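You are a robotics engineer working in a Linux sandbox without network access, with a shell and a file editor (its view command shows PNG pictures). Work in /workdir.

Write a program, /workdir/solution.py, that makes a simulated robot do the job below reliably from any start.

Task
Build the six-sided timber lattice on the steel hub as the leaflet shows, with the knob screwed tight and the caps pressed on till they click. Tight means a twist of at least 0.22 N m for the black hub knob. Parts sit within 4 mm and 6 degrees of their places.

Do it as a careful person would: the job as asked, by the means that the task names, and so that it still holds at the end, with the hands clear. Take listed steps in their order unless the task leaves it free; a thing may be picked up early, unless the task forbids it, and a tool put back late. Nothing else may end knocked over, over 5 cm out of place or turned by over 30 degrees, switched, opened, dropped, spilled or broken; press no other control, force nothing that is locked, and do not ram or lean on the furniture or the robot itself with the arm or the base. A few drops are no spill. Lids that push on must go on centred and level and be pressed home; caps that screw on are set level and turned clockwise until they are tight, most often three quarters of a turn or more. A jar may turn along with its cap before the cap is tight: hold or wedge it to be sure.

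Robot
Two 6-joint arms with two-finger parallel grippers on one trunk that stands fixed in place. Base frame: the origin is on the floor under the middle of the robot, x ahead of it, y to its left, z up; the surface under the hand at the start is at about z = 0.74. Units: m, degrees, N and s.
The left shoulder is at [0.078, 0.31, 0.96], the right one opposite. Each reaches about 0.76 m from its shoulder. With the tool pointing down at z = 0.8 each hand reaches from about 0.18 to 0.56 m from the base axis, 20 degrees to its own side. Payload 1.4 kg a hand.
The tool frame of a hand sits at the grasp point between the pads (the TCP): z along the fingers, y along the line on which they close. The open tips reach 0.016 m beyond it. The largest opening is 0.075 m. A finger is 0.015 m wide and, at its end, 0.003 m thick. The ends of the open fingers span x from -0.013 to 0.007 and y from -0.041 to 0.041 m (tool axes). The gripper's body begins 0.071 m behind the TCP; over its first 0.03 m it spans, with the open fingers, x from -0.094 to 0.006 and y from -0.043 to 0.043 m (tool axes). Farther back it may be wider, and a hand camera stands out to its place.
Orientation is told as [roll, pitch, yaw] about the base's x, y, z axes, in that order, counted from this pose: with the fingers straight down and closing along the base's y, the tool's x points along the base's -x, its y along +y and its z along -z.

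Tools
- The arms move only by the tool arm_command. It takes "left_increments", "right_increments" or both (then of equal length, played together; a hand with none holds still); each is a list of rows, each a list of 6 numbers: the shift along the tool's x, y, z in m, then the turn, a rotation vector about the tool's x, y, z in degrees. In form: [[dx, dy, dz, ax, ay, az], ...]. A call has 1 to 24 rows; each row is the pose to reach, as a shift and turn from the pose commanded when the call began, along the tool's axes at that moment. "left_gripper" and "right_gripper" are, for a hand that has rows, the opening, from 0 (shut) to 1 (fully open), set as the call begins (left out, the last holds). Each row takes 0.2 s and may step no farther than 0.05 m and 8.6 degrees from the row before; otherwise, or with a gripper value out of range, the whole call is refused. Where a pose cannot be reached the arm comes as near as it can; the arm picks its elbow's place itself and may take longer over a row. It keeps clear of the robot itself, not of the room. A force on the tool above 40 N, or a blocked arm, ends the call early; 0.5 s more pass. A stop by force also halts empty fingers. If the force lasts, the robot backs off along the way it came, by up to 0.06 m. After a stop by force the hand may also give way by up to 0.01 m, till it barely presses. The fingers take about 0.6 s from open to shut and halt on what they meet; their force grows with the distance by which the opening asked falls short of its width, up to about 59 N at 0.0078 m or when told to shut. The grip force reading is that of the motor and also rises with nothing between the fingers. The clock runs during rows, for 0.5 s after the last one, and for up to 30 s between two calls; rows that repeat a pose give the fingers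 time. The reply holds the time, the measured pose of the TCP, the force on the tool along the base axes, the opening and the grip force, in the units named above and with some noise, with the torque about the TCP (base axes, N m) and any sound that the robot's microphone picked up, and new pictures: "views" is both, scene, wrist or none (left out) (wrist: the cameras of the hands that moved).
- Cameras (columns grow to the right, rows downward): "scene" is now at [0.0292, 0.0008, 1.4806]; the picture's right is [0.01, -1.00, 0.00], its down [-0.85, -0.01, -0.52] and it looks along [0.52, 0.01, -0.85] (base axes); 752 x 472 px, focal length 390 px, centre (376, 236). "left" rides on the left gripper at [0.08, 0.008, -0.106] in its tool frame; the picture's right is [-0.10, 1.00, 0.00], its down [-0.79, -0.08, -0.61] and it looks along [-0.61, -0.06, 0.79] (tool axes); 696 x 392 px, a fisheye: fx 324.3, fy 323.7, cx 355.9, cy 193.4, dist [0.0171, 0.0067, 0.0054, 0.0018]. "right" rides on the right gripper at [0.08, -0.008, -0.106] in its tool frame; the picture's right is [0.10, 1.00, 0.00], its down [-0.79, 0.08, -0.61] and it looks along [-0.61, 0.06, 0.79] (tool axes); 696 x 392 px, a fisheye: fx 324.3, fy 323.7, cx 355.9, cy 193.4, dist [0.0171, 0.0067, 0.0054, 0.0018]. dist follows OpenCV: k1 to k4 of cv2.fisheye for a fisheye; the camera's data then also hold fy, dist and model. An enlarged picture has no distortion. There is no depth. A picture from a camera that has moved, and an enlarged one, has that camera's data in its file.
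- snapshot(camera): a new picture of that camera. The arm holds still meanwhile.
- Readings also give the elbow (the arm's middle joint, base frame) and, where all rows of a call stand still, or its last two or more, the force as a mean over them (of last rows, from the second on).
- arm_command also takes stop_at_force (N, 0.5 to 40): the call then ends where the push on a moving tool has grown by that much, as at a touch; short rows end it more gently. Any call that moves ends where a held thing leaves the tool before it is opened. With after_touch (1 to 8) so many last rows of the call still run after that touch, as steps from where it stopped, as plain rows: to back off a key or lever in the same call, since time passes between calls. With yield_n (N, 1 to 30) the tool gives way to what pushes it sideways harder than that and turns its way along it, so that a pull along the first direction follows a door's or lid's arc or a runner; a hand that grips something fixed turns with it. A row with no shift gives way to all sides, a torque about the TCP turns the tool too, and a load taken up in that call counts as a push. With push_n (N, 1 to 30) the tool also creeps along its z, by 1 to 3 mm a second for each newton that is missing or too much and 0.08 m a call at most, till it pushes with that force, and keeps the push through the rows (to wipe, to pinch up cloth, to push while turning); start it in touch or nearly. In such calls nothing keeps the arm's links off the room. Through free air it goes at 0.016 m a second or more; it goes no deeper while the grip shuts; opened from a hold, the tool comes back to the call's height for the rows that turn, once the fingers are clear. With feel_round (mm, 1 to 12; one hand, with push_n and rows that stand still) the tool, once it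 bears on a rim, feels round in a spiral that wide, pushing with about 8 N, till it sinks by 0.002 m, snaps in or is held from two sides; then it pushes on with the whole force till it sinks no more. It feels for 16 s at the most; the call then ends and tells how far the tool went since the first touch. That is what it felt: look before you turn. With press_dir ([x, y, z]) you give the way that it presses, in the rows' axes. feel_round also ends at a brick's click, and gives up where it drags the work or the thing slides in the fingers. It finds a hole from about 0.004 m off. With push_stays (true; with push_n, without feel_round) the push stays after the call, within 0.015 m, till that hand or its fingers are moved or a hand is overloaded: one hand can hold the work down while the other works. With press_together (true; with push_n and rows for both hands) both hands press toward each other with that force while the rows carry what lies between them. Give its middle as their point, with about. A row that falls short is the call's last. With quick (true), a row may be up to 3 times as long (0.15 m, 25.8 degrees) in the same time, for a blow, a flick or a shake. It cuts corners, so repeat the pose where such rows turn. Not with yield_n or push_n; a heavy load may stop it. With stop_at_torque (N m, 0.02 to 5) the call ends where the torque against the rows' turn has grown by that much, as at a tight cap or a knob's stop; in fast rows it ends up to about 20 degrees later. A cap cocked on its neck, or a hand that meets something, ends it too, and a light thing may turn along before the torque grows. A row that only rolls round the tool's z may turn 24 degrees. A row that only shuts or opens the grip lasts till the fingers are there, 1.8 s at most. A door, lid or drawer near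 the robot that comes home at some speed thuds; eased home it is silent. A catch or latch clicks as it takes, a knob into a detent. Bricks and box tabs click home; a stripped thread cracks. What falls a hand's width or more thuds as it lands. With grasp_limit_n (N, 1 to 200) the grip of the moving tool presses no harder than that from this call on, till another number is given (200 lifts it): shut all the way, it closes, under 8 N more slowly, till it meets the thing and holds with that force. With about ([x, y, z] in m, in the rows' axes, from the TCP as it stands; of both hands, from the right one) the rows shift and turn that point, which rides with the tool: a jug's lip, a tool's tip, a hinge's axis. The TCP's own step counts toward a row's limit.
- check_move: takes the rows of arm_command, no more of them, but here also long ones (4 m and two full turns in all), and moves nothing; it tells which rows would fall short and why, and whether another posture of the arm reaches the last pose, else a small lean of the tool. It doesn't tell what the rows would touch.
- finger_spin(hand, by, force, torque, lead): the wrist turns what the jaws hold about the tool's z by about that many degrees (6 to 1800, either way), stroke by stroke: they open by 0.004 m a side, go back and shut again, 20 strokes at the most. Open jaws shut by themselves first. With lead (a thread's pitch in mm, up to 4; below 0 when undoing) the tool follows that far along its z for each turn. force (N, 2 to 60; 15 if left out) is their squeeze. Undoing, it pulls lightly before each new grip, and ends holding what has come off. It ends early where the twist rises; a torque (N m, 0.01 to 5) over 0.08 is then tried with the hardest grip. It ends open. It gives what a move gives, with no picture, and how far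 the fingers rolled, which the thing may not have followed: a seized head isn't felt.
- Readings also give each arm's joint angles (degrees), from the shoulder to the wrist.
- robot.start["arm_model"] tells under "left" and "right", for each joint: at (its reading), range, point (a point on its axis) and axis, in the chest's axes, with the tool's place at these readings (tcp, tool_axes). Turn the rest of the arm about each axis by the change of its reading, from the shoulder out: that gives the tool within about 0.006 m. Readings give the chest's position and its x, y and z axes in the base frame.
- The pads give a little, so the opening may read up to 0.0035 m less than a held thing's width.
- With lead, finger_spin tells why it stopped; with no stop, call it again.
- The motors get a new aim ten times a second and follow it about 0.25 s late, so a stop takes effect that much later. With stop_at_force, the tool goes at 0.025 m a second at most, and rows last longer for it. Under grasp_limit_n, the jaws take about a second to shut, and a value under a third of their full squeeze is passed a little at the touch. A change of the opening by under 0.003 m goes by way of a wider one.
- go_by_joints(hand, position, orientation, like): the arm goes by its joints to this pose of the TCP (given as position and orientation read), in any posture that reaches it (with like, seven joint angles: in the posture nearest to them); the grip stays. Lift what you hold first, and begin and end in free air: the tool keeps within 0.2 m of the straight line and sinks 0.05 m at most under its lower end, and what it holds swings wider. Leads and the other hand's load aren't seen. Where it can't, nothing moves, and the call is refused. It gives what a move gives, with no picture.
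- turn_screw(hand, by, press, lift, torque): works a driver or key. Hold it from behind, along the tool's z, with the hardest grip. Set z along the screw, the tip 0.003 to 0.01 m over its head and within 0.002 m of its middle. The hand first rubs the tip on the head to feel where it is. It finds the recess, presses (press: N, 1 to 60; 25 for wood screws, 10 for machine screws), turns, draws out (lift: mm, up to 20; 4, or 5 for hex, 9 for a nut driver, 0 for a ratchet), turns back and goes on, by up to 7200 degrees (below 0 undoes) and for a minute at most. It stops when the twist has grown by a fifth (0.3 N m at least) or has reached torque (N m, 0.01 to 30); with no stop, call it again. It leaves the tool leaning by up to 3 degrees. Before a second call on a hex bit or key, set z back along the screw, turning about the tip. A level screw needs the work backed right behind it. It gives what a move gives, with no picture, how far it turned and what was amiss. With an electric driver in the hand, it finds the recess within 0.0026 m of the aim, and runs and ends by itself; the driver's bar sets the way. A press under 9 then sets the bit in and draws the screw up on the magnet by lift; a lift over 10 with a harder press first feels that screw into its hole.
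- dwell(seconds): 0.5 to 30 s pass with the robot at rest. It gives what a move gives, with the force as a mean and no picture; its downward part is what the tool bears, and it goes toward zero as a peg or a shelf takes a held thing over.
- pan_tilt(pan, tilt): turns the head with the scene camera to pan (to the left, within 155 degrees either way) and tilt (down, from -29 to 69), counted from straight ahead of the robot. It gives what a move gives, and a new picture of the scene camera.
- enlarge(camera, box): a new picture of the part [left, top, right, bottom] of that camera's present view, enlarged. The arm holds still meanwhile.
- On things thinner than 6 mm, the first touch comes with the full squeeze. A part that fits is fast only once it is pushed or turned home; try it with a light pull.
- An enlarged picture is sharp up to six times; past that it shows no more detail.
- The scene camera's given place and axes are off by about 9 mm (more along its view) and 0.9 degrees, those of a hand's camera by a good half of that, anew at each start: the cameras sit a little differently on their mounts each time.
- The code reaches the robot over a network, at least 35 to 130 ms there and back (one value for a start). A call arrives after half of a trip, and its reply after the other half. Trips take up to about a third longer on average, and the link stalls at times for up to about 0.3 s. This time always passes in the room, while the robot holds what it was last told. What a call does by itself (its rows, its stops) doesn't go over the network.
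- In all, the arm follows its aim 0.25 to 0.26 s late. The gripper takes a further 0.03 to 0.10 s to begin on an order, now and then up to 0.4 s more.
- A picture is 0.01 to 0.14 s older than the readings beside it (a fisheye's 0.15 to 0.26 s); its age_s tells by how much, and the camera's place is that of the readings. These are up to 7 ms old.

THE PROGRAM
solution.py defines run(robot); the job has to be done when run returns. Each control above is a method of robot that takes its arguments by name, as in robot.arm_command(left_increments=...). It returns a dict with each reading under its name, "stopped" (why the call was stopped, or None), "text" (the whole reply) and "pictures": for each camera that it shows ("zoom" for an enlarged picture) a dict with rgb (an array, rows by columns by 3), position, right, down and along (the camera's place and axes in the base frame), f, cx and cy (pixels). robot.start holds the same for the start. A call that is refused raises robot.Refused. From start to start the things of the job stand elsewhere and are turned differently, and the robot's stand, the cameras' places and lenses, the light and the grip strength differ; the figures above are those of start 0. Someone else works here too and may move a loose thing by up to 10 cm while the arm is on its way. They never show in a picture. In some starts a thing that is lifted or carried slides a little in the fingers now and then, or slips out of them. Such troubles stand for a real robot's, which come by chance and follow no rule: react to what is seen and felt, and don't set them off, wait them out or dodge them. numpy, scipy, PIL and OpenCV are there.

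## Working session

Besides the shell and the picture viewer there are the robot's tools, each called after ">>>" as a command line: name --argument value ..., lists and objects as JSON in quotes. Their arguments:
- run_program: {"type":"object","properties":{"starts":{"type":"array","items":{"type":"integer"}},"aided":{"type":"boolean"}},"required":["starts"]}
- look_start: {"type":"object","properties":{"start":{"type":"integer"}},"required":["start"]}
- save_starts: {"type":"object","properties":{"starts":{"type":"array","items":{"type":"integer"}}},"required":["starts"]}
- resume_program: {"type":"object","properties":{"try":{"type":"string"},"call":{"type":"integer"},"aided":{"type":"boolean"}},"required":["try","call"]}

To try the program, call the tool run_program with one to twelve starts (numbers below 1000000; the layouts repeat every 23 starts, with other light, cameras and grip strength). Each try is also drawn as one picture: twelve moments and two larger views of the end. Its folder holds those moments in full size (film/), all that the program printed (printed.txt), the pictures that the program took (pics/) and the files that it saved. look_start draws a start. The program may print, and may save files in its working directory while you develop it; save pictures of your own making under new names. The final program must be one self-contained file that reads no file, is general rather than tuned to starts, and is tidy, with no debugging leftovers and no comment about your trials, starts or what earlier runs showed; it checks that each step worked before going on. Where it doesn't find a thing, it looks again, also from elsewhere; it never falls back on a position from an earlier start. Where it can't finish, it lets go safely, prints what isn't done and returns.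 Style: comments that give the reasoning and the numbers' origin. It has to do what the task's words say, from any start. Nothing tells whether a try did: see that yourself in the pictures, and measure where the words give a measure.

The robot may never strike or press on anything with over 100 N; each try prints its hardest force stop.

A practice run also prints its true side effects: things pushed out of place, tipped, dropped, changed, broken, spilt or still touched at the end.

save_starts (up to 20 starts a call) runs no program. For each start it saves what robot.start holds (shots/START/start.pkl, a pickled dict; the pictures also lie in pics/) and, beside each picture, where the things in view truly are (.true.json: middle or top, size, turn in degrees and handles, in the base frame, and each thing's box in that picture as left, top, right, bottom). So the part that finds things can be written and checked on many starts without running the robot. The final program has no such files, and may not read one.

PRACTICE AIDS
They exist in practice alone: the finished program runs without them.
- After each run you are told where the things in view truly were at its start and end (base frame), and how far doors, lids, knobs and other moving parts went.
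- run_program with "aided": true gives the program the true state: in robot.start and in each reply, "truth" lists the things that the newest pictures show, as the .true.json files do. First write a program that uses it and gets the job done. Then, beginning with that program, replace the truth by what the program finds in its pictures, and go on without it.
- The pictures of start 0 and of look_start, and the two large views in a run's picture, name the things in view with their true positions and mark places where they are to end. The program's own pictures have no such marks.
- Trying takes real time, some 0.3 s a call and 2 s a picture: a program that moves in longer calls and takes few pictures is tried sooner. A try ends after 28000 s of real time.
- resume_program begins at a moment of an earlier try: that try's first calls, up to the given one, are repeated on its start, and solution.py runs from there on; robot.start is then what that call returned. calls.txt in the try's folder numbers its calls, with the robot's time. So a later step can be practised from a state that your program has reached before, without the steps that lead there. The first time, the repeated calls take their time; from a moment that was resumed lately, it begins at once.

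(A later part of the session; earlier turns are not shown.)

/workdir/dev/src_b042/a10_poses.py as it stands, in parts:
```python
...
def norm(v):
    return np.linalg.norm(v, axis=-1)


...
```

```bash
cd /workdir; sed -n '/^\[230\]/,/^\[404\]/p' runs/042_start40/log.txt | cut -c1-260 | tail -42; ls runs/042_start40/pics | grep -c png; ls runs/042_start40/pics | grep png | sed -n 60,110p | tr '\n' ' '; grep -n "def skews" -A3 dev/harness.py
```

```text
[230]   see k69 h82 s74 s78 s59 s74 s81 s87 c61 l85 | arm [-0.1 -1.2 -0.4] hub [0.3 1.0] 0.4s
[230]   after off [   0.4    0.1    8.9   -0.1   -0.7 -119.0] F [1.7 0.9 0.0] op 51.3
[230] MOVE screw knob 7 left seat 0 from [370.7 -16.7 776.4] lean 1 tilt 1 at [ 1.5 -2.6 24.0] w 41 cost 0.0 t 491.9
[234]   see k66 h86 s84 s94 s76 s85 s93 s89 c92 c86 | arm [0.1 1.2 0.1] hub [-0.1 -0.6] 0.4s
[235]   see k75 h87 s86 s76 s90 s75 s94 s97 c88 c84 | arm [-0.4 -0.3 -0.6] hub [0.2 0.1] 0.4s
[238]   press 10.0 0 dz -1.6 F [-0.8  0.7  9.7]
[240]   knob z 35.8 stroke 200 twist 0.00 [3 8 6] F [0.0 1.4 8.7] hub [370.6 -17.6  50.3]
[244]   see k86 s67 s73 s71 s90 c91 c92 | arm [ 0.8  0.5 -0.1] hub [-0.6 -0.5] 0.3s
[248]   press 10.0 0 dz -1.8 F [-0.7  0.6  9.4]
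[250]   knob z 34.3 stroke 190 twist 0.00 [-1  4  8] F [ 1.7 -2.3  8.4] hub [370.1 -18.1  50.1]
[254]   see k82 s73 s84 s85 s91 c90 l70 c91 l91 | arm [-0.2  0.4  0.1] hub [ 0.3 -0.2] 0.4s
[257]   press 10.0 0 dz -1.8 F [0.3 0.0 9.2]
[259]   knob z 33.5 stroke 180 twist 0.00 [3 0 4] F [ 2.0 -3.4  9.1] hub [370.4 -18.3  50.2]
[263]   see k85 s78 s81 s79 s91 c87 l77 c91 l93 | arm [ 0.2  1.1 -0.1] hub [-0.0 -0.1] 0.3s
[266]   press 10.0 0 dz 0.5 F [ 0.9 -0.6 10.2]
[268]   knob z 32.9 stroke 180 twist 0.00 [-2  7 10] F [ 1.9 -1.1  8.8] hub [370.4 -18.4  50.2]
[272]   see k84 s77 s92 s82 s87 c90 l89 c89 l96 | arm [0.2 0.7 0.2] hub [0.0 0.0] 0.3s
[275]   press 10.0 0 dz -0.6 F [ 0.7 -0.7 10.0]
[277]   knob z 32.2 stroke 180 twist 0.00 [ 1 10 -2] F [ 4.1 -4.4  6.9] hub [370.4 -18.4  50.2]
[281]   see k86 s81 s79 s81 s87 c92 l91 c92 l94 | arm [-0.1 -0.5 -0.2] hub [0.1 0.1] 0.3s
[283]   press 10.0 0 dz -0.3 F [-1.0  0.5  9.7]
[285]   knob z 31.7 stroke 180 twist 0.00 [ 1  6 12] F [ 3.3 -4.2  8.2] hub [370.5 -18.4  50.2]
[289]   see k83 s81 s81 s86 s94 c87 l71 c91 l97 | arm [ 0.2  0.4 -0.1] hub [-0.1 -0.1] 0.3s
[292]   press 10.0 0 dz -0.7 F [ 1.4 -0.9 10.3]
[294]   knob z 31.4 stroke 185 twist 0.00 [1 5 5] F [ 1.7 -1.1  8.9] hub [370.4 -18.5  50.2]
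[298]   see k78 s93 s90 s83 s83 c84 l87 c90 l98 | arm [ 0.2  0.6 -0.1] hub [-0.1  0.0] 0.3s
[302]   press 10.0 0 dz -0.2 F [ 1.4 -1.5 10.3]
[304]   knob z 30.8 stroke 175 twist 0.00 [ 5 10  6] F [ 0.3 -1.0  8.1] hub [370.3 -18.5  50.1]
[308]   see k78 s83 s83 s79 s77 c93 l75 c91 l98 | arm [-0.2 -0.1  0.2] hub [ 0.0 -0.0] 0.3s
[312]   press 10.0 0 dz -1.3 F [ 0.4 -0.7  9.2]
[314]   knob z 30.4 stroke 180 twist 0.00 [-5  5  6] F [ 1.0 -1.9 10.0] hub [370.3 -18.5  50.2]
[318]   see k84 s80 s73 s82 s81 c89 l79 c90 l92 | arm [0.5 0.4 0.4] hub [-0.2 -0.2] 0.3s
[320]   press 30 0 dz -3.5 F [-0.0 -0.1 28.1]
[345]   knob z 29.4 stroke 185 twist 0.00 [ 2  7 11 10  6 11  4 11  6 10  8  6  8  3  4  4  3  8 10  3  0  4 -2  2  1  4] F [ 1.7 -1.8 27.1] hub [370.1 -18.7  50.2]
[349]   see k81 s78 s74 s80 s83 c89 l76 c90 l99 | arm [-0.2 -0.0  0.1] hub [0.2 0.1] 0.3s
[351]   press 30 0 dz -4.8 F [-1.2  0.8 27.4]
[375]   knob z 28.5 stroke 175 twist 0.00 [ 3  9  9  2  9 12  5 10 10  4  4  7  8  6  3  2  6  5  6  2  7 -1  8  5  9] F [-0.2  0.4 26.4] hub [370.3 -18.6  50.2]
[379]   see k84 s66 s70 s76 s83 c90 l72 c92 l98 | arm [1.0 0.2 0.4] hub [-0.3  0.0] 0.3s
[381]   press 30 0 dz -4.7 F [-1.9  1.6 27.1]
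[397]   knob z 27.9 stroke 175 twist 1.00 [ 7 13 17 12 14 12 15 21 19 20 29 41 34 46 44 50 58] F [ 0.0 -1.5 26.5] hub [370.0 -18.6  50.3]
[400]   see k50 h92 s75 s82 s89 s89 s82 s81 c85 c82 | arm [ 0.1  0.7 -0.9] hub [ 0.6 -0.2] 0.4s
[404] ROUND step 4 missing [] hub [370.4 -18.5  49.0] skews [1.3 1.2 1.2 0.8 1.2 1.4]
186
151_left.png 153_left.png 158_left.png 164_left.png 166_left.png 167_left.png 175_left.png 177_left.png 182_left.png 188_left.png 191_left.png 193_left.png 198_left.png 201_left.png 208_left.png 213_left.png 215_left.png 216_left.png 222_left.png 227_left.png 228_left.png 233_left.png 235_left.png 238_left.png 244_left.png 247_scene.png 248_zoom.png 249_right.png 250_right.png 255_right.png 257_right.png 264_right.png 271_right.png 276_left.png 277_left.png 287_left.png 298_left.png 307_left.png 317_left.png 326_left.png 335_left.png 345_left.png 355_left.png 366_left.png 398_left.png 429_left.png 451_left.png 454_scene.png 455_zoom.png 456_right.png 457_right.png 94:def skews(s): return np.array([wrap(heading(q.part.local)-heading(q.local))/DEG for q in s.seats if q.kind is SPOKE and q.part])
95-hook(Job,'look_round',None,lambda s,r:say('ROUND step',s.due(),'missing',[(s.parts.index(p),p.kind.name) for p in s.missing()],'hub',mmdeg(s.hub.pose)[[0,1,5]],'skews',skews(s)))
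96-hook(Job,'step',lambda s,*a,**k:dump(s,'state_%d.pkl'%_G['n']))
97-hook(Job,'recover',lambda s:(dump(s,'state_%d.pkl'%_G['n']),say('RECOVER',s.move.part.kind.name,'held',bool(s.move.arm.held),'op %.1f'%(s.move.arm.opening*1e3),'at',s.move.part.pose[:3,3]*1e3)))
```

```bash
cd /workdir; for s in 35 36 37 38 39 40 42 43 44 45 58; do python3 - $s <<'E'
import sys,re,numpy as np
o=[np.array(re.findall(r'\[(.*?)\]',l)[1].split(),float) for l in open(f'runs/042_start{sys.argv[1]}/log.txt') if 'END cap' in l]
o=np.array(o);t=[l for l in open(f'runs/042_start{sys.argv[1]}/log.txt') if 'twist 1.00' in l][0]
print(sys.argv[1],np.round(np.linalg.norm(o[:,:3],axis=1),1),'y',np.round(o[:,1].mean(),1),re.findall(r'\[(.*?)\]',t)[1][-40:])
E
done; grep "END" runs/042_start40/log.txt | cut -c1-100
```

```text
35 [3.4 2.8 1.6 1.8 1.4 2.2] y 2.2 6 19  7  6 17 16 14 14 25 30 36 43 52 59
36 [1.5 2.1 1.8 1.3 1.9 1.6] y 1.7 8 12 13 10 11 18  5 15 16 16 15 10 49 54
37 [3.  2.2 1.7 2.8 2.  2. ] y 2.2 1  8 12 10 12 13 13 25 43 43 46 38 50 61
38 [2.2 1.4 1.9 2.3 2.4 2.7] y 2.1 2  4  9 10 12 10 15 23 28 34 43 47 52 56
39 [2.5 2.9 2.6 2.1 2.3 2.2] y 2.4 8  9  9 17 13 18 17 25 23 39 35 34 53 50
40 [3.4 3.  3.2 2.2 3.1 4. ] y 3.1 2 14 12 15 21 19 20 29 41 34 46 44 50 58
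42 [3.  2.6 1.6 1.8 3.  3.9] y 2.6 1  9 10 16 10 12 10 22 23 32 35 38 57 53
43 [0.8 0.6 1.2 0.7 0.5 0.5] y 0.3 -8  4 13 13 22 31 34 49 47 56
44 [2.8 2.  2.1 2.3 2.2 2.1] y 2.2 7  7 14  9 20 14 17 23 27 34 38 42 49 58
45 [2.  0.7 1.3 2.5 2.2 2.8] y 1.9 8  7 11 10  1 13 28 22 27 29 34 43 48 67
58 [2.5 2.6 1.  1.  1.1 1.9] y 1.6 5 12 18 14 18 21 25 15 25 33 36 42 51 55
[657] END spoke 0 [-0.1  1.1 -0.5  0.1  0.0  1.7] [430.8  52.4 739.5]
[657] END spoke 1 [-0.1  1.3 -0.3 -0.1 -0.0  1.6] [339.3  69.4 739.7]
[657] END spoke 2 [-0.4  1.5 -0.4  0.1 -0.1  1.7] [279.2  -1.5 739.6]
[657] END spoke 3 [ 0.1  1.5 -0.2  0.1  0.0  1.3] [310.1 -89.1 739.8]
[657] END spoke 4 [-0.0  2.0 -0.4  0.4 -0.0  1.5] [ 402.1 -105.5  739.6]
[657] END spoke 5 [ 0.3  1.8 -0.3  0.2  0.1  1.8] [462.2 -34.6 739.7]
[657] END knob 0 [  0.2  -0.4  -0.2   0.1  -0.1 159.6] [370.8 -18.3 767.3]
[657] END lath 0 [ 2.8  0.8  0.1 -0.2  0.0  1.3] [392.0 104.8 767.6]
[657] END lath 2 [ 2.7  0.2  0.4  0.8 -0.1  0.7] [252.5 -60.9 767.9]
[657] END lath 4 [ 3.2  0.1  0.2 -0.1  0.0  1.2] [466.8 -98.5 767.7]
[657] END lath 1 [   2.6    0.1    0.5    0.1   -0.0 -178.5] [274.3  62.6 778.6]
[657] END lath 3 [ 2.1  0.2  0.7 -0.3  0.1  1.1] [ 347.9 -141.6  778.8]
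[657] END lath 5 [ 3.0 -0.2  0.4 -0.1  0.0  1.4] [488.5  25.1 778.5]
[657] END cap 0 [  0.0   3.4  -0.4  -0.2  -0.2 -60.0] [463.4  93.2 790.6]
[657] END cap 1 [  -0.4    3.0    0.1   -0.0   -0.1 -105.0] [321.1 117.8 791.1]
[657] END cap 2 [-1.0  3.0  0.1  0.1 -0.1 75.0] [228.5   7.1 791.1]
[657] END cap 3 [-0.3  2.2 -0.2 -0.1 -0.1 60.0] [ 276.5 -128.3  790.8]
[657] END cap 4 [-0.2  3.1 -0.5 -0.1 -0.3 45.0] [ 419.8 -154.3  790.5]
[657] END cap 5 [ -0.3   4.0  -0.1  -0.0  -0.1 -30.0] [513.0 -42.5 790.9]
```

```bash
cd /workdir/dev; export PYTHONPATH=$PYTHONPATH:. OMP_NUM_THREADS=1; (F=.11,.14 timeout 200 python3 t_rand.py 1 2 3 > /tmp/r1.txt 2>&1 &  timeout 200 python3 t_rand.py 4 5 6 > /tmp/r2.txt 2>&1; wait); cut -c1-420 /tmp/r1.txt /tmp/r2.txt; cd ..; cat src/a*.py src/b*.py > solution.py; python3 dev/names.py solution.py; awk 'length>135' solution.py; python3 -c "import runpy;runpy.run_path('solution.py')"; wc -l solution.py; cp -r src dev/src_b043
```

```text
R1 [37 -4] 24 t1+13/2 sR>2 lR>2 lL>3 cL>1 hR>0 sR0 sR0 sL1 sL1 sL1 sL1 kR0 lR0 lL1 lR1 lR1 lR1 lR2 cL1 cL1 cL1 cR2 cL2 cL3/36
R2 [37  4] 24 t1+12/1 kR>1 lR>5 lL>2 lL>3 hL>0 sL0 sL0 sL1 sL1 sL3/36 sL10 kR1 lL0 lR1 lR1 lL0 lR0 lR0 cL1 cL1 cL1 cL1 cL3/36 cL3
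R3 [37  8] 27 t1+16/2 sL>3 lR>3 lL>3 lL>6 cL>1 cL>1 hL>0 sL0 sL0 sL0 sL1 sL1 sL2/36 kR1 lL0 lR1 lL1 lR1 lR2/36 lRHK1 lL3 cL1 cL1 cL1 cL1 cL1 cL2
R4 [37 -6] 24 t1+11/1 lR>2 lR>1 lR>5 hL>0 sL0 sL1 sL1 sL1 sL1 sL>5/46 sL1 kR1 lR0 lR0 lL1 lL0 lR1 lR10 cL1 cL1 cL2 cL3/36 cL3/36 cL4/36
R5 [40  8] 28 t1+21/5 lR~4/36 cL>2 hL>1 sL1 sL1 sL0 sL1 sL>7/36 sL0 sL>10/54 sL0 kL>4/36 kL0 lR0 lR1 lL>7/46 lL0 lR1 lR>20/46 lR2/36 lR>13/46 lR2/36 cL1 cL1 cL1 cL1 cL2 cL4/36
R6 [37  6] 21 t1+10/1 lR~7/36 hL>0 sL0 sL0 sL1 sL1 sL1 sL2/36 kR1 lR0 lR1 lR2 lR0 lL7 lR8 cL1 cL1 cL1 cL2 cL2 cL2
attrs? ['Refused', 'accumulate', 'as_matrix', 'as_rotvec', 'default_rng', 'equations', 'from_euler', 'from_matrix', 'from_rotvec', 'suppress']
unused? ['carry', 'mount', 'run', 'screw']
2857 solution.py
```

>>> run_program --starts '[81,82,87,138,139,140,141,142,143,144,145,146]'

```text
start 81: the program ran to its end; ended at 1605 s after 754 calls; force stops 0; side effects: none; picture: runs/043_start81/film.png
truly, at the start (base frame, m): steel hub middle [0.464, -0.047, 0.76], turned -72.0 degrees; dark spoke middle [0.175, 0.352, 0.77], turned 97.0 degrees; dark spoke middle [0.523, 0.467, 0.77], turned -76.0 degrees; dark spoke middle [0.29, 0.346, 0.77], turned -63.0 degrees; dark spoke middle [0.385, 0.477, 0.77], turned -24.0 degrees; dark spoke middle [0.556, 0.096, 0.77], turned -92.0 degrees; dark spoke middle [0.607, 0.329, 0.77], turned -64.0 degrees; pale lath middle [0.179, -0.347, 0.745], turned -93.0 degrees; pale lath middle [0.272, -0.302, 0.745], turned -90.0 degrees; pale lath middle [0.302, -0.009, 0.745], turned -97.0 degrees; pale lath middle [0.435, -0.378, 0.745], turned -98.0 degrees; pale lath middle [0.359, -0.313, 0.745], turned -86.0 degrees; pale lath middle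 [0.483, -0.193, 0.745], turned 169.0 degrees; orange pin cap middle [0.279, 0.478, 0.748], turned 30.0 degrees; orange pin cap middle [0.29, 0.223, 0.748], turned 161.0 degrees; orange pin cap middle [0.338, 0.18, 0.748], turned 10.0 degrees
truly, at the end (base frame, m): steel hub middle [0.372, -0.022, 0.761], turned -81.0 degrees; dark spoke middle [0.285, 0.01, 0.77], turned 160.0 degrees; dark spoke middle [0.356, 0.07, 0.77], turned 101.0 degrees; dark spoke middle [0.443, 0.038, 0.77], turned 41.0 degrees; dark spoke middle [0.3, -0.081, 0.77], turned -140.0 degrees; dark spoke middle [0.387, -0.114, 0.77], turned -80.0 degrees; dark spoke middle [0.459, -0.055, 0.77], turned -20.0 degrees; pale lath middle [0.496, 0.0, 0.785], turned 100.0 degrees; pale lath middle [0.415, 0.096, 0.774], turned -20.0 degrees; pale lath middle [0.291, 0.075, 0.785], turned -140.0 degrees; pale lath middle [0.328, -0.14, 0.785], turned 160.0 degrees; pale lath middle [0.452, -0.119, 0.773], turned 40.0 degrees; pale lath middle [0.248, -0.043, 0.774], turned -80.0 degrees; orange pin cap middle [0.236, 0.028, 0.799], turned -51.0 degrees; orange pin cap middle [0.508, -0.072, 0.799], turned 111.0 degrees; orange pin cap middle [0.396, -0.165, 0.799], turned -72.0 degrees
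Setback: the fingers don't get down beside a lath.
The lattice is built.

start 82: the program ran to its end; ended at 1629 s after 747 calls; force stops 0; side effects: none; picture: runs/043_start82/film.png
truly, at the start (base frame, m): steel hub middle [0.263, 0.107, 0.76], turned -61.0 degrees; dark spoke middle [0.452, 0.21, 0.77], turned -125.0 degrees; dark spoke middle [0.347, 0.379, 0.77], turned 84.0 degrees; dark spoke middle [0.379, 0.626, 0.77], turned -162.0 degrees; dark spoke middle [0.579, 0.654, 0.77], turned -174.0 degrees; dark spoke middle [0.223, 0.292, 0.77], turned -79.0 degrees; dark spoke middle [0.536, 0.465, 0.77], turned -28.0 degrees; pale lath middle [0.19, -0.236, 0.745], turned -82.0 degrees; pale lath middle [0.441, 0.051, 0.745], turned -48.0 degrees; pale lath middle [0.268, -0.102, 0.745], turned -87.0 degrees; pale lath middle [0.34, -0.117, 0.745], turned -86.0 degrees; pale lath middle [0.597, -0.268, 0.745], turned 169.0 degrees; pale lath middle [0.569, -0.141, 0.745], turned -122.0 degrees; orange pin cap middle [0.252, 0.593, 0.748], turned -166.0 degrees; orange pin cap middle [0.32, 0.731, 0.748], turned -36.0 degrees; orange pin cap middle [0.659, 0.531, 0.748], turned 161.0 degrees
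truly, at the end (base frame, m): steel hub middle [0.366, -0.041, 0.761], turned -81.0 degrees; dark spoke middle [0.279, -0.008, 0.77], turned 160.0 degrees; dark spoke middle [0.438, 0.019, 0.77], turned 40.0 degrees; dark spoke middle [0.294, -0.099, 0.77], turned -140.0 degrees; dark spoke middle [0.351, 0.051, 0.77], turned 100.0 degrees; dark spoke middle [0.381, -0.132, 0.77], turned -80.0 degrees; dark spoke middle [0.453, -0.073, 0.77], turned -20.0 degrees; pale lath middle [0.242, -0.061, 0.785], turned 99.0 degrees; pale lath middle [0.41, 0.077, 0.785], turned -20.0 degrees; pale lath middle [0.286, 0.056, 0.773], turned -141.0 degrees; pale lath middle [0.322, -0.158, 0.774], turned 159.0 degrees; pale lath middle [0.446, -0.138, 0.785], turned -140.0 degrees; pale lath middle [0.49, -0.019, 0.774], turned -80.0 degrees; orange pin cap middle [0.478, 0.052, 0.799], turned 113.0 degrees; orange pin cap middle [0.39, -0.183, 0.799], turned -148.0 degrees; orange pin cap middle [0.502, -0.091, 0.799], turned 140.0 degrees
The lattice is built.

start 87: the program ran to its end; ended at 1647 s after 757 calls; force stops 0; side effects: none; picture: runs/043_start87/film.png
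truly, at the start (base frame, m): steel hub middle [0.608, -0.14, 0.76], turned -74.0 degrees; dark spoke middle [0.434, 0.169, 0.77], turned -2.0 degrees; dark spoke middle [0.701, 0.26, 0.77], turned -111.0 degrees; dark spoke middle [0.489, 0.526, 0.77], turned 128.0 degrees; dark spoke middle [0.355, 0.384, 0.77], turned 77.0 degrees; dark spoke middle [0.53, 0.24, 0.77], turned -10.0 degrees; dark spoke middle [0.713, 0.5, 0.77], turned 123.0 degrees; pale lath middle [0.424, -0.216, 0.745], turned -86.0 degrees; pale lath middle [0.394, -0.358, 0.745], turned 177.0 degrees; pale lath middle [0.402, 0.087, 0.745], turned 12.0 degrees; pale lath middle [0.439, -0.03, 0.745], turned 149.0 degrees; pale lath middle [0.579, -0.348, 0.745], turned 138.0 degrees; pale lath middle [0.637, 0.016, 0.745], turned 140.0 degrees; orange pin cap middle [0.418, 0.346, 0.748], turned 107.0 degrees; orange pin cap middle [0.397, 0.258, 0.748], turned -59.0 degrees; orange pin cap middle [0.629, 0.51, 0.748], turned 91.0 degrees
truly, at the end (base frame, m): steel hub middle [0.426, 0.042, 0.761], turned -41.0 degrees; dark spoke middle [0.513, 0.073, 0.77], turned 20.0 degrees; dark spoke middle [0.338, 0.01, 0.77], turned -160.0 degrees; dark spoke middle [0.355, 0.102, 0.77], turned 140.0 degrees; dark spoke middle [0.496, -0.018, 0.77], turned -40.0 degrees; dark spoke middle [0.408, -0.05, 0.77], turned -100.0 degrees; dark spoke middle [0.442, 0.134, 0.77], turned 81.0 degrees; pale lath middle [0.468, -0.076, 0.785], turned 20.0 degrees; pale lath middle [0.344, -0.054, 0.774], turned 140.0 degrees; pale lath middle [0.382, 0.16, 0.774], turned 20.0 degrees; pale lath middle [0.302, 0.064, 0.784], turned -100.0 degrees; pale lath middle [0.548, 0.019, 0.773], turned -100.0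 degrees; pale lath middle [0.506, 0.138, 0.785], turned 140.0 degrees; orange pin cap middle [0.45, 0.185, 0.799], turned 104.0 degrees; orange pin cap middle [0.315, 0.135, 0.799], turned -40.0 degrees; orange pin cap middle [0.536, -0.052, 0.799], turned 35.0 degrees
Setback: a lath isn't where it was.
Setback: the left arm was stopped: stopped in row 2 (left hand): the held thing left the tool; the commanded pose is now the measured one.
The lattice is built.

start 138: the program ran to its end; ended at 1102 s after 444 calls; force stops 0; side effects: none; picture: runs/043_start138/film.png
truly, at the start (base frame, m): steel hub middle [0.461, -0.095, 0.76], turned -84.0 degrees; dark spoke middle [0.339, 0.239, 0.77], turned -99.0 degrees; dark spoke middle [0.431, 0.28, 0.77], turned -78.0 degrees; dark spoke middle [0.593, 0.428, 0.77], turned 87.0 degrees; dark spoke middle [0.518, 0.06, 0.77], turned 179.0 degrees; dark spoke middle [0.819, 0.215, 0.77], turned -145.0 degrees; dark spoke middle [0.457, 0.43, 0.77], turned -129.0 degrees; pale lath middle [0.427, -0.362, 0.745], turned -74.0 degrees; pale lath middle [0.672, -0.326, 0.745], turned -44.0 degrees; pale lath middle [0.371, -0.559, 0.745], turned 112.0 degrees; pale lath middle [0.575, -0.443, 0.745], turned -168.0 degrees; pale lath middle [0.412, -0.202, 0.745], turned -174.0 degrees; pale lath middle [0.619, -0.131, 0.745], turned 39.0 degrees; orange pin cap middle [0.362, 0.443, 0.748], turned -111.0 degrees; orange pin cap middle [0.366, 0.363, 0.748], turned -169.0 degrees; orange pin cap middle [0.722, 0.274, 0.748], turned -153.0 degrees
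truly, at the end (base frame, m): steel hub middle [0.497, 0.01, 0.76], turned -22.0 degrees; dark spoke middle [0.425, -0.049, 0.77], turned -140.0 degrees; dark spoke middle [0.569, 0.068, 0.77], turned 39.0 degrees; dark spoke middle [0.584, -0.024, 0.77], turned -20.0 degrees; dark spoke middle [0.512, -0.082, 0.77], turned -80.0 degrees; dark spoke middle [0.823, 0.154, 0.77], turned -163.0 degrees; dark spoke middle [0.41, 0.043, 0.77], turned 159.0 degrees; pale lath middle [0.427, -0.362, 0.745], turned -74.0 degrees; pale lath middle [0.672, -0.326, 0.745], turned -44.0 degrees; pale lath middle [0.371, -0.559, 0.745], turned 112.0 degrees; pale lath middle [0.575, -0.443, 0.745], turned -168.0 degrees; pale lath middle [0.387, -0.214, 0.745], turned 170.0 degrees; pale lath middle [0.402, 0.24, 0.745], turned 30.0 degrees; orange pin cap middle [0.362, 0.443, 0.748], turned -111.0 degrees; orange pin cap middle [0.366, 0.363, 0.748], turned -169.0 degrees; orange pin cap middle [0.722, 0.274, 0.748], turned -153.0 degrees
Setback: a hub isn't where it was.
Setback: a hub isn't where it was.
Setback: a hub isn't where it was.
Setback: a hub isn't where it was.
Setback: a hub isn't where it was.
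Setback: a hub isn't where it was.
Setback: a hub isn't where it was.
Setback: a hub isn't where it was.
Not done: the knob isn't tight; a spoke of step 2 isn't mounted; a knob of step 3 isn't mounted; a lath of step 4 isn't mounted; a lath of step 4 isn't mounted; a lath of step 4 isn't mounted; a lath of step 5 isn't mounted; a lath of step 5 isn't mounted; a lath of step 5 isn't mounted; a cap of step 6 isn't mounted; a cap of step 6 isn't mounted; a cap of step 6 isn't mounted; a cap of step 6 isn't mounted; a cap of step 6 isn't mounted; a cap of step 6 isn't mounted.

start 139: the program ran to its end; ended at 1418 s after 675 calls; force stops 0; side effects: none; picture: runs/043_start139/film.png
truly, at the start (base frame, m): steel hub middle [0.37, 0.112, 0.76], turned 160.0 degrees; dark spoke middle [0.385, 0.256, 0.77], turned -11.0 degrees; dark spoke middle [0.325, 0.432, 0.77], turned 86.0 degrees; dark spoke middle [0.708, 0.408, 0.77], turned 179.0 degrees; dark spoke middle [0.405, 0.368, 0.77], turned -117.0 degrees; dark spoke middle [0.547, 0.32, 0.77], turned 17.0 degrees; dark spoke middle [0.595, 0.507, 0.77], turned 70.0 degrees; pale lath middle [0.552, 0.0, 0.745], turned 176.0 degrees; pale lath middle [0.275, -0.127, 0.745], turned -97.0 degrees; pale lath middle [0.359, -0.079, 0.745], turned -96.0 degrees; pale lath middle [0.421, -0.167, 0.745], turned -93.0 degrees; pale lath middle [0.562, -0.165, 0.745], turned -138.0 degrees; pale lath middle [0.58, -0.325, 0.745], turned 172.0 degrees; orange pin cap middle [0.277, 0.594, 0.748], turned -1.0 degrees; orange pin cap middle [0.23, 0.353, 0.748], turned 93.0 degrees; orange pin cap middle [0.33, 0.583, 0.748], turned 102.0 degrees
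truly, at the end (base frame, m): steel hub middle [0.374, -0.041, 0.761], turned 98.0 degrees; dark spoke middle [0.447, 0.017, 0.77], turned 39.0 degrees; dark spoke middle [0.302, -0.099, 0.77], turned -141.0 degrees; dark spoke middle [0.361, 0.051, 0.77], turned 99.0 degrees; dark spoke middle [0.288, -0.007, 0.77], turned 159.0 degrees; dark spoke middle [0.388, -0.133, 0.77], turned -81.0 degrees; dark spoke middle [0.461, -0.075, 0.77], turned -21.0 degrees; pale lath middle [0.42, 0.076, 0.785], turned 159.0 degrees; pale lath middle [0.329, -0.158, 0.774], turned 159.0 degrees; pale lath middle [0.296, 0.057, 0.774], turned -141.0 degrees; pale lath middle [0.453, -0.138, 0.785], turned -141.0 degrees; pale lath middle [0.499, -0.021, 0.773], turned -81.0 degrees; pale lath middle [0.25, -0.06, 0.785], turned -81.0 degrees; orange pin cap middle [0.353, 0.102, 0.799], turned -83.0 degrees; orange pin cap middle [0.24, 0.011, 0.799], turned 161.0 degrees; orange pin cap middle [0.262, -0.132, 0.799], turned -10.0 degrees
The lattice is built.

start 140: the program ran to its end; ended at 1530 s after 744 calls; force stops 0; side effects: none; picture: runs/043_start140/film.png
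truly, at the start (base frame, m): steel hub middle [0.511, 0.044, 0.76], turned -1.0 degrees; dark spoke middle [0.365, 0.483, 0.77], turned 39.0 degrees; dark spoke middle [0.255, 0.065, 0.77], turned 66.0 degrees; dark spoke middle [0.519, 0.47, 0.77], turned 56.0 degrees; dark spoke middle [0.753, 0.257, 0.77], turned 106.0 degrees; dark spoke middle [0.41, 0.289, 0.77], turned -47.0 degrees; dark spoke middle [0.288, 0.258, 0.77], turned 77.0 degrees; pale lath middle [0.269, -0.312, 0.745], turned -98.0 degrees; pale lath middle [0.363, -0.162, 0.745], turned 116.0 degrees; pale lath middle [0.509, -0.178, 0.745], turned -99.0 degrees; pale lath middle [0.236, -0.112, 0.745], turned -90.0 degrees; pale lath middle [0.563, -0.395, 0.745], turned 30.0 degrees; pale lath middle [0.426, -0.358, 0.745], turned -103.0 degrees; orange pin cap middle [0.23, 0.225, 0.748], turned -50.0 degrees; orange pin cap middle [0.23, 0.164, 0.748], turned -88.0 degrees; orange pin cap middle [0.55, 0.264, 0.748], turned 103.0 degrees
truly, at the end (base frame, m): steel hub middle [0.374, -0.038, 0.761], turned -22.0 degrees; dark spoke middle [0.446, 0.021, 0.77], turned 40.0 degrees; dark spoke middle [0.46, -0.071, 0.77], turned -20.0 degrees; dark spoke middle [0.388, -0.129, 0.77], turned -80.0 degrees; dark spoke middle [0.359, 0.054, 0.77], turned 100.0 degrees; dark spoke middle [0.301, -0.096, 0.77], turned -141.0 degrees; dark spoke middle [0.287, -0.005, 0.77], turned 160.0 degrees; pale lath middle [0.294, 0.059, 0.774], turned -141.0 degrees; pale lath middle [0.497, -0.017, 0.773], turned -81.0 degrees; pale lath middle [0.329, -0.155, 0.774], turned 159.0 degrees; pale lath middle [0.418, 0.08, 0.785], turned -21.0 degrees; pale lath middle [0.25, -0.058, 0.785],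 turned 99.0 degrees; pale lath middle [0.453, -0.135, 0.785], turned -141.0 degrees; orange pin cap middle [0.238, 0.013, 0.799], turned -117.0 degrees; orange pin cap middle [0.35, 0.105, 0.799], turned 159.0 degrees; orange pin cap middle [0.261, -0.129, 0.799], turned 38.0 degrees
The lattice is built.

start 141: the program ran to its end; ended at 1408 s after 678 calls; force stops 0; side effects: none; picture: runs/043_start141/film.png
truly, at the start (base frame, m): steel hub middle [0.433, 0.226, 0.76], turned -9.0 degrees; dark spoke middle [0.25, 0.382, 0.77], turned -78.0 degrees; dark spoke middle [0.326, 0.486, 0.77], turned 82.0 degrees; dark spoke middle [0.258, 0.133, 0.77], turned 98.0 degrees; dark spoke middle [0.476, 0.38, 0.77], turned 96.0 degrees; dark spoke middle [0.572, 0.146, 0.77], turned -107.0 degrees; dark spoke middle [0.538, 0.609, 0.77], turned -133.0 degrees; pale lath middle [0.424, -0.022, 0.745], turned 98.0 degrees; pale lath middle [0.328, -0.183, 0.745], turned 90.0 degrees; pale lath middle [0.399, -0.223, 0.745], turned -92.0 degrees; pale lath middle [0.301, -0.009, 0.745], turned 155.0 degrees; pale lath middle [0.545, -0.041, 0.745], turned 149.0 degrees; pale lath middle [0.523, -0.183, 0.745], turned -7.0 degrees; orange pin cap middle [0.334, 0.305, 0.748], turned 164.0 degrees; orange pin cap middle [0.562, 0.449, 0.748], turned -63.0 degrees; orange pin cap middle [0.481, 0.487, 0.748], turned 28.0 degrees
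truly, at the end (base frame, m): steel hub middle [0.389, 0.104, 0.761], turned -32.0 degrees; dark spoke middle [0.387, 0.011, 0.77], turned -91.0 degrees; dark spoke middle [0.468, 0.056, 0.77], turned -30.0 degrees; dark spoke middle [0.309, 0.152, 0.77], turned 149.0 degrees; dark spoke middle [0.47, 0.149, 0.77], turned 29.0 degrees; dark spoke middle [0.307, 0.059, 0.77], turned -151.0 degrees; dark spoke middle [0.39, 0.197, 0.77], turned 90.0 degrees; pale lath middle [0.323, -0.004, 0.773], turned 149.0 degrees; pale lath middle [0.514, 0.102, 0.774], turned 89.0 degrees; pale lath middle [0.263, 0.106, 0.785], turned -91.0 degrees; pale lath middle [0.453, 0.211, 0.785], turned 149.0 degrees; pale lath middle [0.328, 0.214, 0.774], turned -151.0 degrees; pale lath middle [0.45, -0.006, 0.785], turned 29.0 degrees; orange pin cap middle [0.262, 0.033, 0.799], turned 87.0 degrees; orange pin cap middle [0.513, 0.03, 0.799], turned -121.0 degrees; orange pin cap middle [0.515, 0.174, 0.799], turned -33.0 degrees
The lattice is built.

start 142: the program ran to its end; ended at 1490 s after 711 calls; force stops 0; side effects: none; picture: runs/043_start142/film.png
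truly, at the start (base frame, m): steel hub middle [0.511, 0.047, 0.76], turned -18.0 degrees; dark spoke middle [0.476, 0.547, 0.77], turned -65.0 degrees; dark spoke middle [0.559, 0.208, 0.77], turned -136.0 degrees; dark spoke middle [0.411, 0.393, 0.77], turned -26.0 degrees; dark spoke middle [0.444, 0.308, 0.77], turned -179.0 degrees; dark spoke middle [0.67, -0.035, 0.77], turned -89.0 degrees; dark spoke middle [0.726, 0.369, 0.77], turned -150.0 degrees; pale lath middle [0.368, -0.025, 0.745], turned 96.0 degrees; pale lath middle [0.459, -0.316, 0.745], turned -74.0 degrees; pale lath middle [0.444, -0.119, 0.745], turned -82.0 degrees; pale lath middle [0.546, -0.476, 0.745], turned -105.0 degrees; pale lath middle [0.563, -0.284, 0.745], turned -91.0 degrees; pale lath middle [0.675, -0.26, 0.745], turned -123.0 degrees; orange pin cap middle [0.557, 0.346, 0.748], turned 35.0 degrees; orange pin cap middle [0.526, 0.397, 0.748], turned -38.0 degrees; orange pin cap middle [0.583, 0.431, 0.748], turned 119.0 degrees
truly, at the end (base frame, m): steel hub middle [0.424, 0.034, 0.761], turned -42.0 degrees; dark spoke middle [0.336, 0.004, 0.77], turned -161.0 degrees; dark spoke middle [0.354, 0.096, 0.77], turned 139.0 degrees; dark spoke middle [0.405, -0.057, 0.77], turned -101.0 degrees; dark spoke middle [0.442, 0.126, 0.77], turned 79.0 degrees; dark spoke middle [0.511, 0.065, 0.77], turned 20.0 degrees; dark spoke middle [0.494, -0.027, 0.77], turned -41.0 degrees; pale lath middle [0.506, 0.129, 0.774], turned -41.0 degrees; pale lath middle [0.341, -0.06, 0.785], turned -41.0 degrees; pale lath middle [0.464, -0.084, 0.774], turned -161.0 degrees; pale lath middle [0.383, 0.154, 0.785], turned 19.0 degrees; pale lath middle [0.301, 0.058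, 0.773], turned 79.0 degrees; pale lath middle [0.547, 0.011, 0.785], turned -101.0 degrees; orange pin cap middle [0.452, 0.177, 0.799], turned 23.0 degrees; orange pin cap middle [0.315, 0.13, 0.799], turned -80.0 degrees; orange pin cap middle [0.395, -0.108, 0.799], turned 49.0 degrees
The lattice is built.

start 143: the program ran to its end; ended at 1351 s after 652 calls; force stops 0; side effects: none; picture: runs/043_start143/film.png
truly, at the start (base frame, m): steel hub middle [0.267, 0.1, 0.76], turned -39.0 degrees; dark spoke middle [0.288, 0.416, 0.77], turned -83.0 degrees; dark spoke middle [0.474, 0.548, 0.77], turned 124.0 degrees; dark spoke middle [0.352, 0.712, 0.77], turned -4.0 degrees; dark spoke middle [0.275, 0.275, 0.77], turned -162.0 degrees; dark spoke middle [0.535, 0.72, 0.77], turned 147.0 degrees; dark spoke middle [0.429, 0.229, 0.77], turned -147.0 degrees; pale lath middle [0.389, -0.286, 0.745], turned 8.0 degrees; pale lath middle [0.386, 0.061, 0.745], turned -91.0 degrees; pale lath middle [0.442, -0.218, 0.745], turned 0.0 degrees; pale lath middle [0.43, -0.005, 0.745], turned -90.0 degrees; pale lath middle [0.531, 0.246, 0.745], turned 90.0 degrees; pale lath middle [0.563, -0.097, 0.745], turned -153.0 degrees; orange pin cap middle [0.312, 0.558, 0.748], turned -138.0 degrees; orange pin cap middle [0.242, 0.556, 0.748], turned 146.0 degrees; orange pin cap middle [0.356, 0.519, 0.748], turned 24.0 degrees
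truly, at the end (base frame, m): steel hub middle [0.368, 0.064, 0.761], turned -32.0 degrees; dark spoke middle [0.37, 0.157, 0.77], turned 89.0 degrees; dark spoke middle [0.365, -0.029, 0.77], turned -92.0 degrees; dark spoke middle [0.448, 0.016, 0.77], turned -31.0 degrees; dark spoke middle [0.287, 0.02, 0.77], turned -151.0 degrees; dark spoke middle [0.45, 0.109, 0.77], turned 29.0 degrees; dark spoke middle [0.289, 0.112, 0.77], turned 149.0 degrees; pale lath middle [0.302, -0.043, 0.785], turned -31.0 degrees; pale lath middle [0.494, 0.061, 0.785], turned -91.0 degrees; pale lath middle [0.242, 0.066, 0.773], turned 89.0 degrees; pale lath middle [0.433, 0.172, 0.774], turned -31.0 degrees; pale lath middle [0.308, 0.174, 0.785], turned -151.0 degrees; pale lath middle [0.428, -0.046, 0.774], turned -151.0 degrees; orange pin cap middle [0.495, 0.134, 0.799], turned 145.0 degrees; orange pin cap middle [0.371, 0.209, 0.799], turned 69.0 degrees; orange pin cap middle [0.244, 0.139, 0.799], turned -99.0 degrees
The lattice is built.

start 144: the program ran to its end; ended at 1420 s after 685 calls; force stops 0; side effects: none; picture: runs/043_start144/film.png
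truly, at the start (base frame, m): steel hub middle [0.415, 0.12, 0.76], turned -90.0 degrees; dark spoke middle [0.308, 0.382, 0.77], turned 115.0 degrees; dark spoke middle [0.28, 0.118, 0.77], turned -2.0 degrees; dark spoke middle [0.629, 0.513, 0.77], turned 143.0 degrees; dark spoke middle [0.353, 0.553, 0.77], turned 129.0 degrees; dark spoke middle [0.559, 0.186, 0.77], turned -21.0 degrees; dark spoke middle [0.656, 0.413, 0.77], turned -10.0 degrees; pale lath middle [0.235, -0.151, 0.745], turned -87.0 degrees; pale lath middle [0.384, -0.175, 0.745], turned -168.0 degrees; pale lath middle [0.375, -0.383, 0.745], turned -89.0 degrees; pale lath middle [0.438, -0.071, 0.745], turned -1.0 degrees; pale lath middle [0.673, -0.221, 0.745], turned 74.0 degrees; pale lath middle [0.579, -0.19, 0.745], turned -77.0 degrees; orange pin cap middle [0.235, 0.247, 0.748], turned -142.0 degrees; orange pin cap middle [0.514, 0.393, 0.748], turned 94.0 degrees; orange pin cap middle [0.544, 0.661, 0.748], turned -58.0 degrees
truly, at the end (base frame, m): steel hub middle [0.364, 0.044, 0.761], turned -102.0 degrees; dark spoke middle [0.294, 0.106, 0.77], turned 139.0 degrees; dark spoke middle [0.452, 0.075, 0.77], turned 19.0 degrees; dark spoke middle [0.276, 0.015, 0.77], turned -161.0 degrees; dark spoke middle [0.383, 0.136, 0.77], turned 79.0 degrees; dark spoke middle [0.346, -0.047, 0.77], turned -101.0 degrees; dark spoke middle [0.434, -0.017, 0.77], turned -41.0 degrees; pale lath middle [0.281, -0.05, 0.785], turned -41.0 degrees; pale lath middle [0.324, 0.164, 0.785], turned -161.0 degrees; pale lath middle [0.241, 0.069, 0.774], turned 79.0 degrees; pale lath middle [0.447, 0.139, 0.773], turned -41.0 degrees; pale lath middle [0.487, 0.021, 0.785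], turned 79.0 degrees; pale lath middle [0.405, -0.074, 0.774], turned 19.0 degrees; orange pin cap middle [0.255, 0.14, 0.799], turned 115.0 degrees; orange pin cap middle [0.336, -0.098, 0.799], turned 37.0 degrees; orange pin cap middle [0.473, -0.051, 0.799], turned -70.0 degrees
The lattice is built.

start 145: the program ran to its end; ended at 1468 s after 702 calls; force stops 0; side effects: none; picture: runs/043_start145/film.png
truly, at the start (base frame, m): steel hub middle [0.455, 0.138, 0.76], turned 96.0 degrees; dark spoke middle [0.326, 0.309, 0.77], turned -127.0 degrees; dark spoke middle [0.301, 0.564, 0.77], turned -64.0 degrees; dark spoke middle [0.303, 0.157, 0.77], turned -59.0 degrees; dark spoke middle [0.435, 0.567, 0.77], turned 48.0 degrees; dark spoke middle [0.656, 0.511, 0.77], turned 67.0 degrees; dark spoke middle [0.53, 0.311, 0.77], turned -102.0 degrees; pale lath middle [0.357, -0.083, 0.745], turned 102.0 degrees; pale lath middle [0.443, -0.309, 0.745], turned -12.0 degrees; pale lath middle [0.471, -0.153, 0.745], turned 84.0 degrees; pale lath middle [0.703, -0.143, 0.745], turned -175.0 degrees; pale lath middle [0.56, -0.174, 0.745], turned -89.0 degrees; pale lath middle [0.535, 0.039, 0.745], turned -173.0 degrees; orange pin cap middle [0.408, 0.659, 0.748], turned 117.0 degrees; orange pin cap middle [0.409, 0.368, 0.748], turned -40.0 degrees; orange pin cap middle [0.566, 0.556, 0.748], turned 7.0 degrees
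truly, at the end (base frame, m): steel hub middle [0.38, 0.034, 0.761], turned 78.0 degrees; dark spoke middle [0.31, 0.095, 0.77], turned 139.0 degrees; dark spoke middle [0.398, 0.125, 0.77], turned 80.0 degrees; dark spoke middle [0.361, -0.057, 0.77], turned -102.0 degrees; dark spoke middle [0.449, -0.028, 0.77], turned -41.0 degrees; dark spoke middle [0.467, 0.064, 0.77], turned 20.0 degrees; dark spoke middle [0.292, 0.004, 0.77], turned -161.0 degrees; pale lath middle [0.296, -0.06, 0.784], turned 139.0 degrees; pale lath middle [0.42, -0.085, 0.773], turned 19.0 degrees; pale lath middle [0.256, 0.058, 0.773], turned 79.0 degrees; pale lath middle [0.502, 0.009, 0.784], turned -101.0 degrees; pale lath middle [0.339, 0.153, 0.784], turned -161.0 degrees; pale lath middle [0.462, 0.128, 0.773], turned 139.0 degrees; orange pin cap middle [0.27, 0.129, 0.799], turned 61.0 degrees; orange pin cap middle [0.242, -0.012, 0.799], turned -97.0 degrees; orange pin cap middle [0.351, -0.108, 0.799], turned -79.0 degrees
The lattice is built.

start 146: the program ran to its end; ended at 1421 s after 708 calls; force stops 0; side effects: none; picture: runs/043_start146/film.png
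truly, at the start (base frame, m): steel hub middle [0.453, 0.02, 0.76], turned -126.0 degrees; dark spoke middle [0.317, 0.045, 0.77], turned 75.0 degrees; dark spoke middle [0.578, 0.343, 0.77], turned 17.0 degrees; dark spoke middle [0.427, 0.213, 0.77], turned -97.0 degrees; dark spoke middle [0.366, 0.286, 0.77], turned 84.0 degrees; dark spoke middle [0.551, 0.12, 0.77], turned 0.0 degrees; dark spoke middle [0.567, 0.241, 0.77], turned 17.0 degrees; pale lath middle [0.501, -0.395, 0.745], turned -22.0 degrees; pale lath middle [0.304, -0.386, 0.745], turned -93.0 degrees; pale lath middle [0.35, -0.202, 0.745], turned -136.0 degrees; pale lath middle [0.486, -0.189, 0.745], turned -84.0 degrees; pale lath middle [0.582, -0.207, 0.745], turned 63.0 degrees; pale lath middle [0.717, -0.426, 0.745], turned 117.0 degrees; orange pin cap middle [0.441, 0.361, 0.748], turned -35.0 degrees; orange pin cap middle [0.293, 0.351, 0.748], turned -131.0 degrees; orange pin cap middle [0.34, 0.447, 0.748], turned -104.0 degrees
truly, at the end (base frame, m): steel hub middle [0.373, 0.075, 0.761], turned -104.0 degrees; dark spoke middle [0.305, 0.139, 0.77], turned 138.0 degrees; dark spoke middle [0.461, 0.102, 0.77], turned 17.0 degrees; dark spoke middle [0.284, 0.048, 0.77], turned -162.0 degrees; dark spoke middle [0.394, 0.165, 0.77], turned 77.0 degrees; dark spoke middle [0.351, -0.016, 0.77], turned -103.0 degrees; dark spoke middle [0.44, 0.011, 0.77], turned -43.0 degrees; pale lath middle [0.25, 0.104, 0.774], turned 77.0 degrees; pale lath middle [0.287, -0.017, 0.785], turned -43.0 degrees; pale lath middle [0.409, -0.045, 0.774], turned -163.0 degrees; pale lath middle [0.458, 0.167, 0.773], turned -43.0 degrees; pale lath middle [0.336, 0.195, 0.785], turned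 17.0 degrees; pale lath middle [0.495, 0.046, 0.785], turned -103.0 degrees; orange pin cap middle [0.511, 0.117, 0.799], turned -79.0 degrees; orange pin cap middle [0.234, 0.033, 0.799], turned 170.0 degrees; orange pin cap middle [0.34, -0.066, 0.799], turned -162.0 degrees
Setback: a cap isn't where it was.
The lattice is built.
```

```bash
cd /workdir; ls runs/043_start138; ls runs/043_start138/pics | grep png | sort -n | tr '\n' ' ' | sed 's/.png//g; s/_left/L/g; s/_right/R/g; s/_scene/S/g; s/_zoom/z/g'; echo; grep -h -E "MOVE|SETBACK" runs/036_start11[5-9]/log.txt runs/03[3-5]_start{0,23,46,69,92}/log.txt 2>/dev/null | grep -E "sweep|drag|rake" | cut -c1-220; ls -d runs/*_start{0,23,46,69,92,115} 2>/dev/null | tail -8
```

```text
calls.txt
film
film.png
pics
printed.txt
solution.py
000L 000R 000S 005S 006z 007z 008z 009z 010z 011z 012z 013z 014z 015z 016z 017z 018z 019z 020z 021z 022z 023z 024z 025z 026L 028z 029L 031z 034L 035z 038R 040z 041R 043z 046R 047z 052R 053R 060R 071L 072L 080L 091L 100S 101z 102z 104L 106L 112L 121R 123R 127R 133R 134R 141R 151L 152L 157L 160L 163L 168L 169L 171L 175L 177L 184L 189L 190L 192L 197L 199L 204L 209L 210L 211L 216L 218L 225L 231L 233L 234L 241L 246L 247L 253L 255L 265L 270L 271L 272L 278L 282S 283z 285R 286R 292R 296S 297z 299L 300L 307L 311S 312z 314L 315L 321L 325S 326z 328R 329R 335R 340R 342R 348R 351S 352z 354R 355R 361R 364S 365z 367R 368R 375R 378S 379z 381L 382L 388L 391S 392z 394R 395R 401R 404S 405z 407R 413S 414z 416R 422S 423z 425R 431S 432z 434R 440S 441z 443R 449S 450z 452R 458S 459z 461R 467S 468z 470R 471R 478R 481S 482z 484R 
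[40] MOVE rake lath 12 right to [ 513.3 -454.3] from [ 551.2 -467.2  740.0] lean 0 tilt 24 at [ 30.0 -21.5  19.3] w 0 cost 1.5 t 62.0
[75] MOVE sweep lath 10 left to [ 424.2 -186.4] push spoke [824.9 219.0] -> [767.3 299.6] from [ 424.2 -186.4  740.0] lean 0 tilt 30 at [-80.5   0.0  18.6] w 24 cost 3.5 t 167.2
[236] MOVE sweep lath 11 left to [409.5 320.8] push spoke [818.0 223.0] -> [808.4 242.8] from [409.5 320.8 740.0] lean 0 tilt 0 at [60.0  0.0 17.5] w 24 cost -1.8 t 652.6
runs/022_start0
runs/024_start23
runs/025_start23
runs/026_start23
runs/033_start46
runs/034_start69
runs/035_start92
runs/036_start92
```

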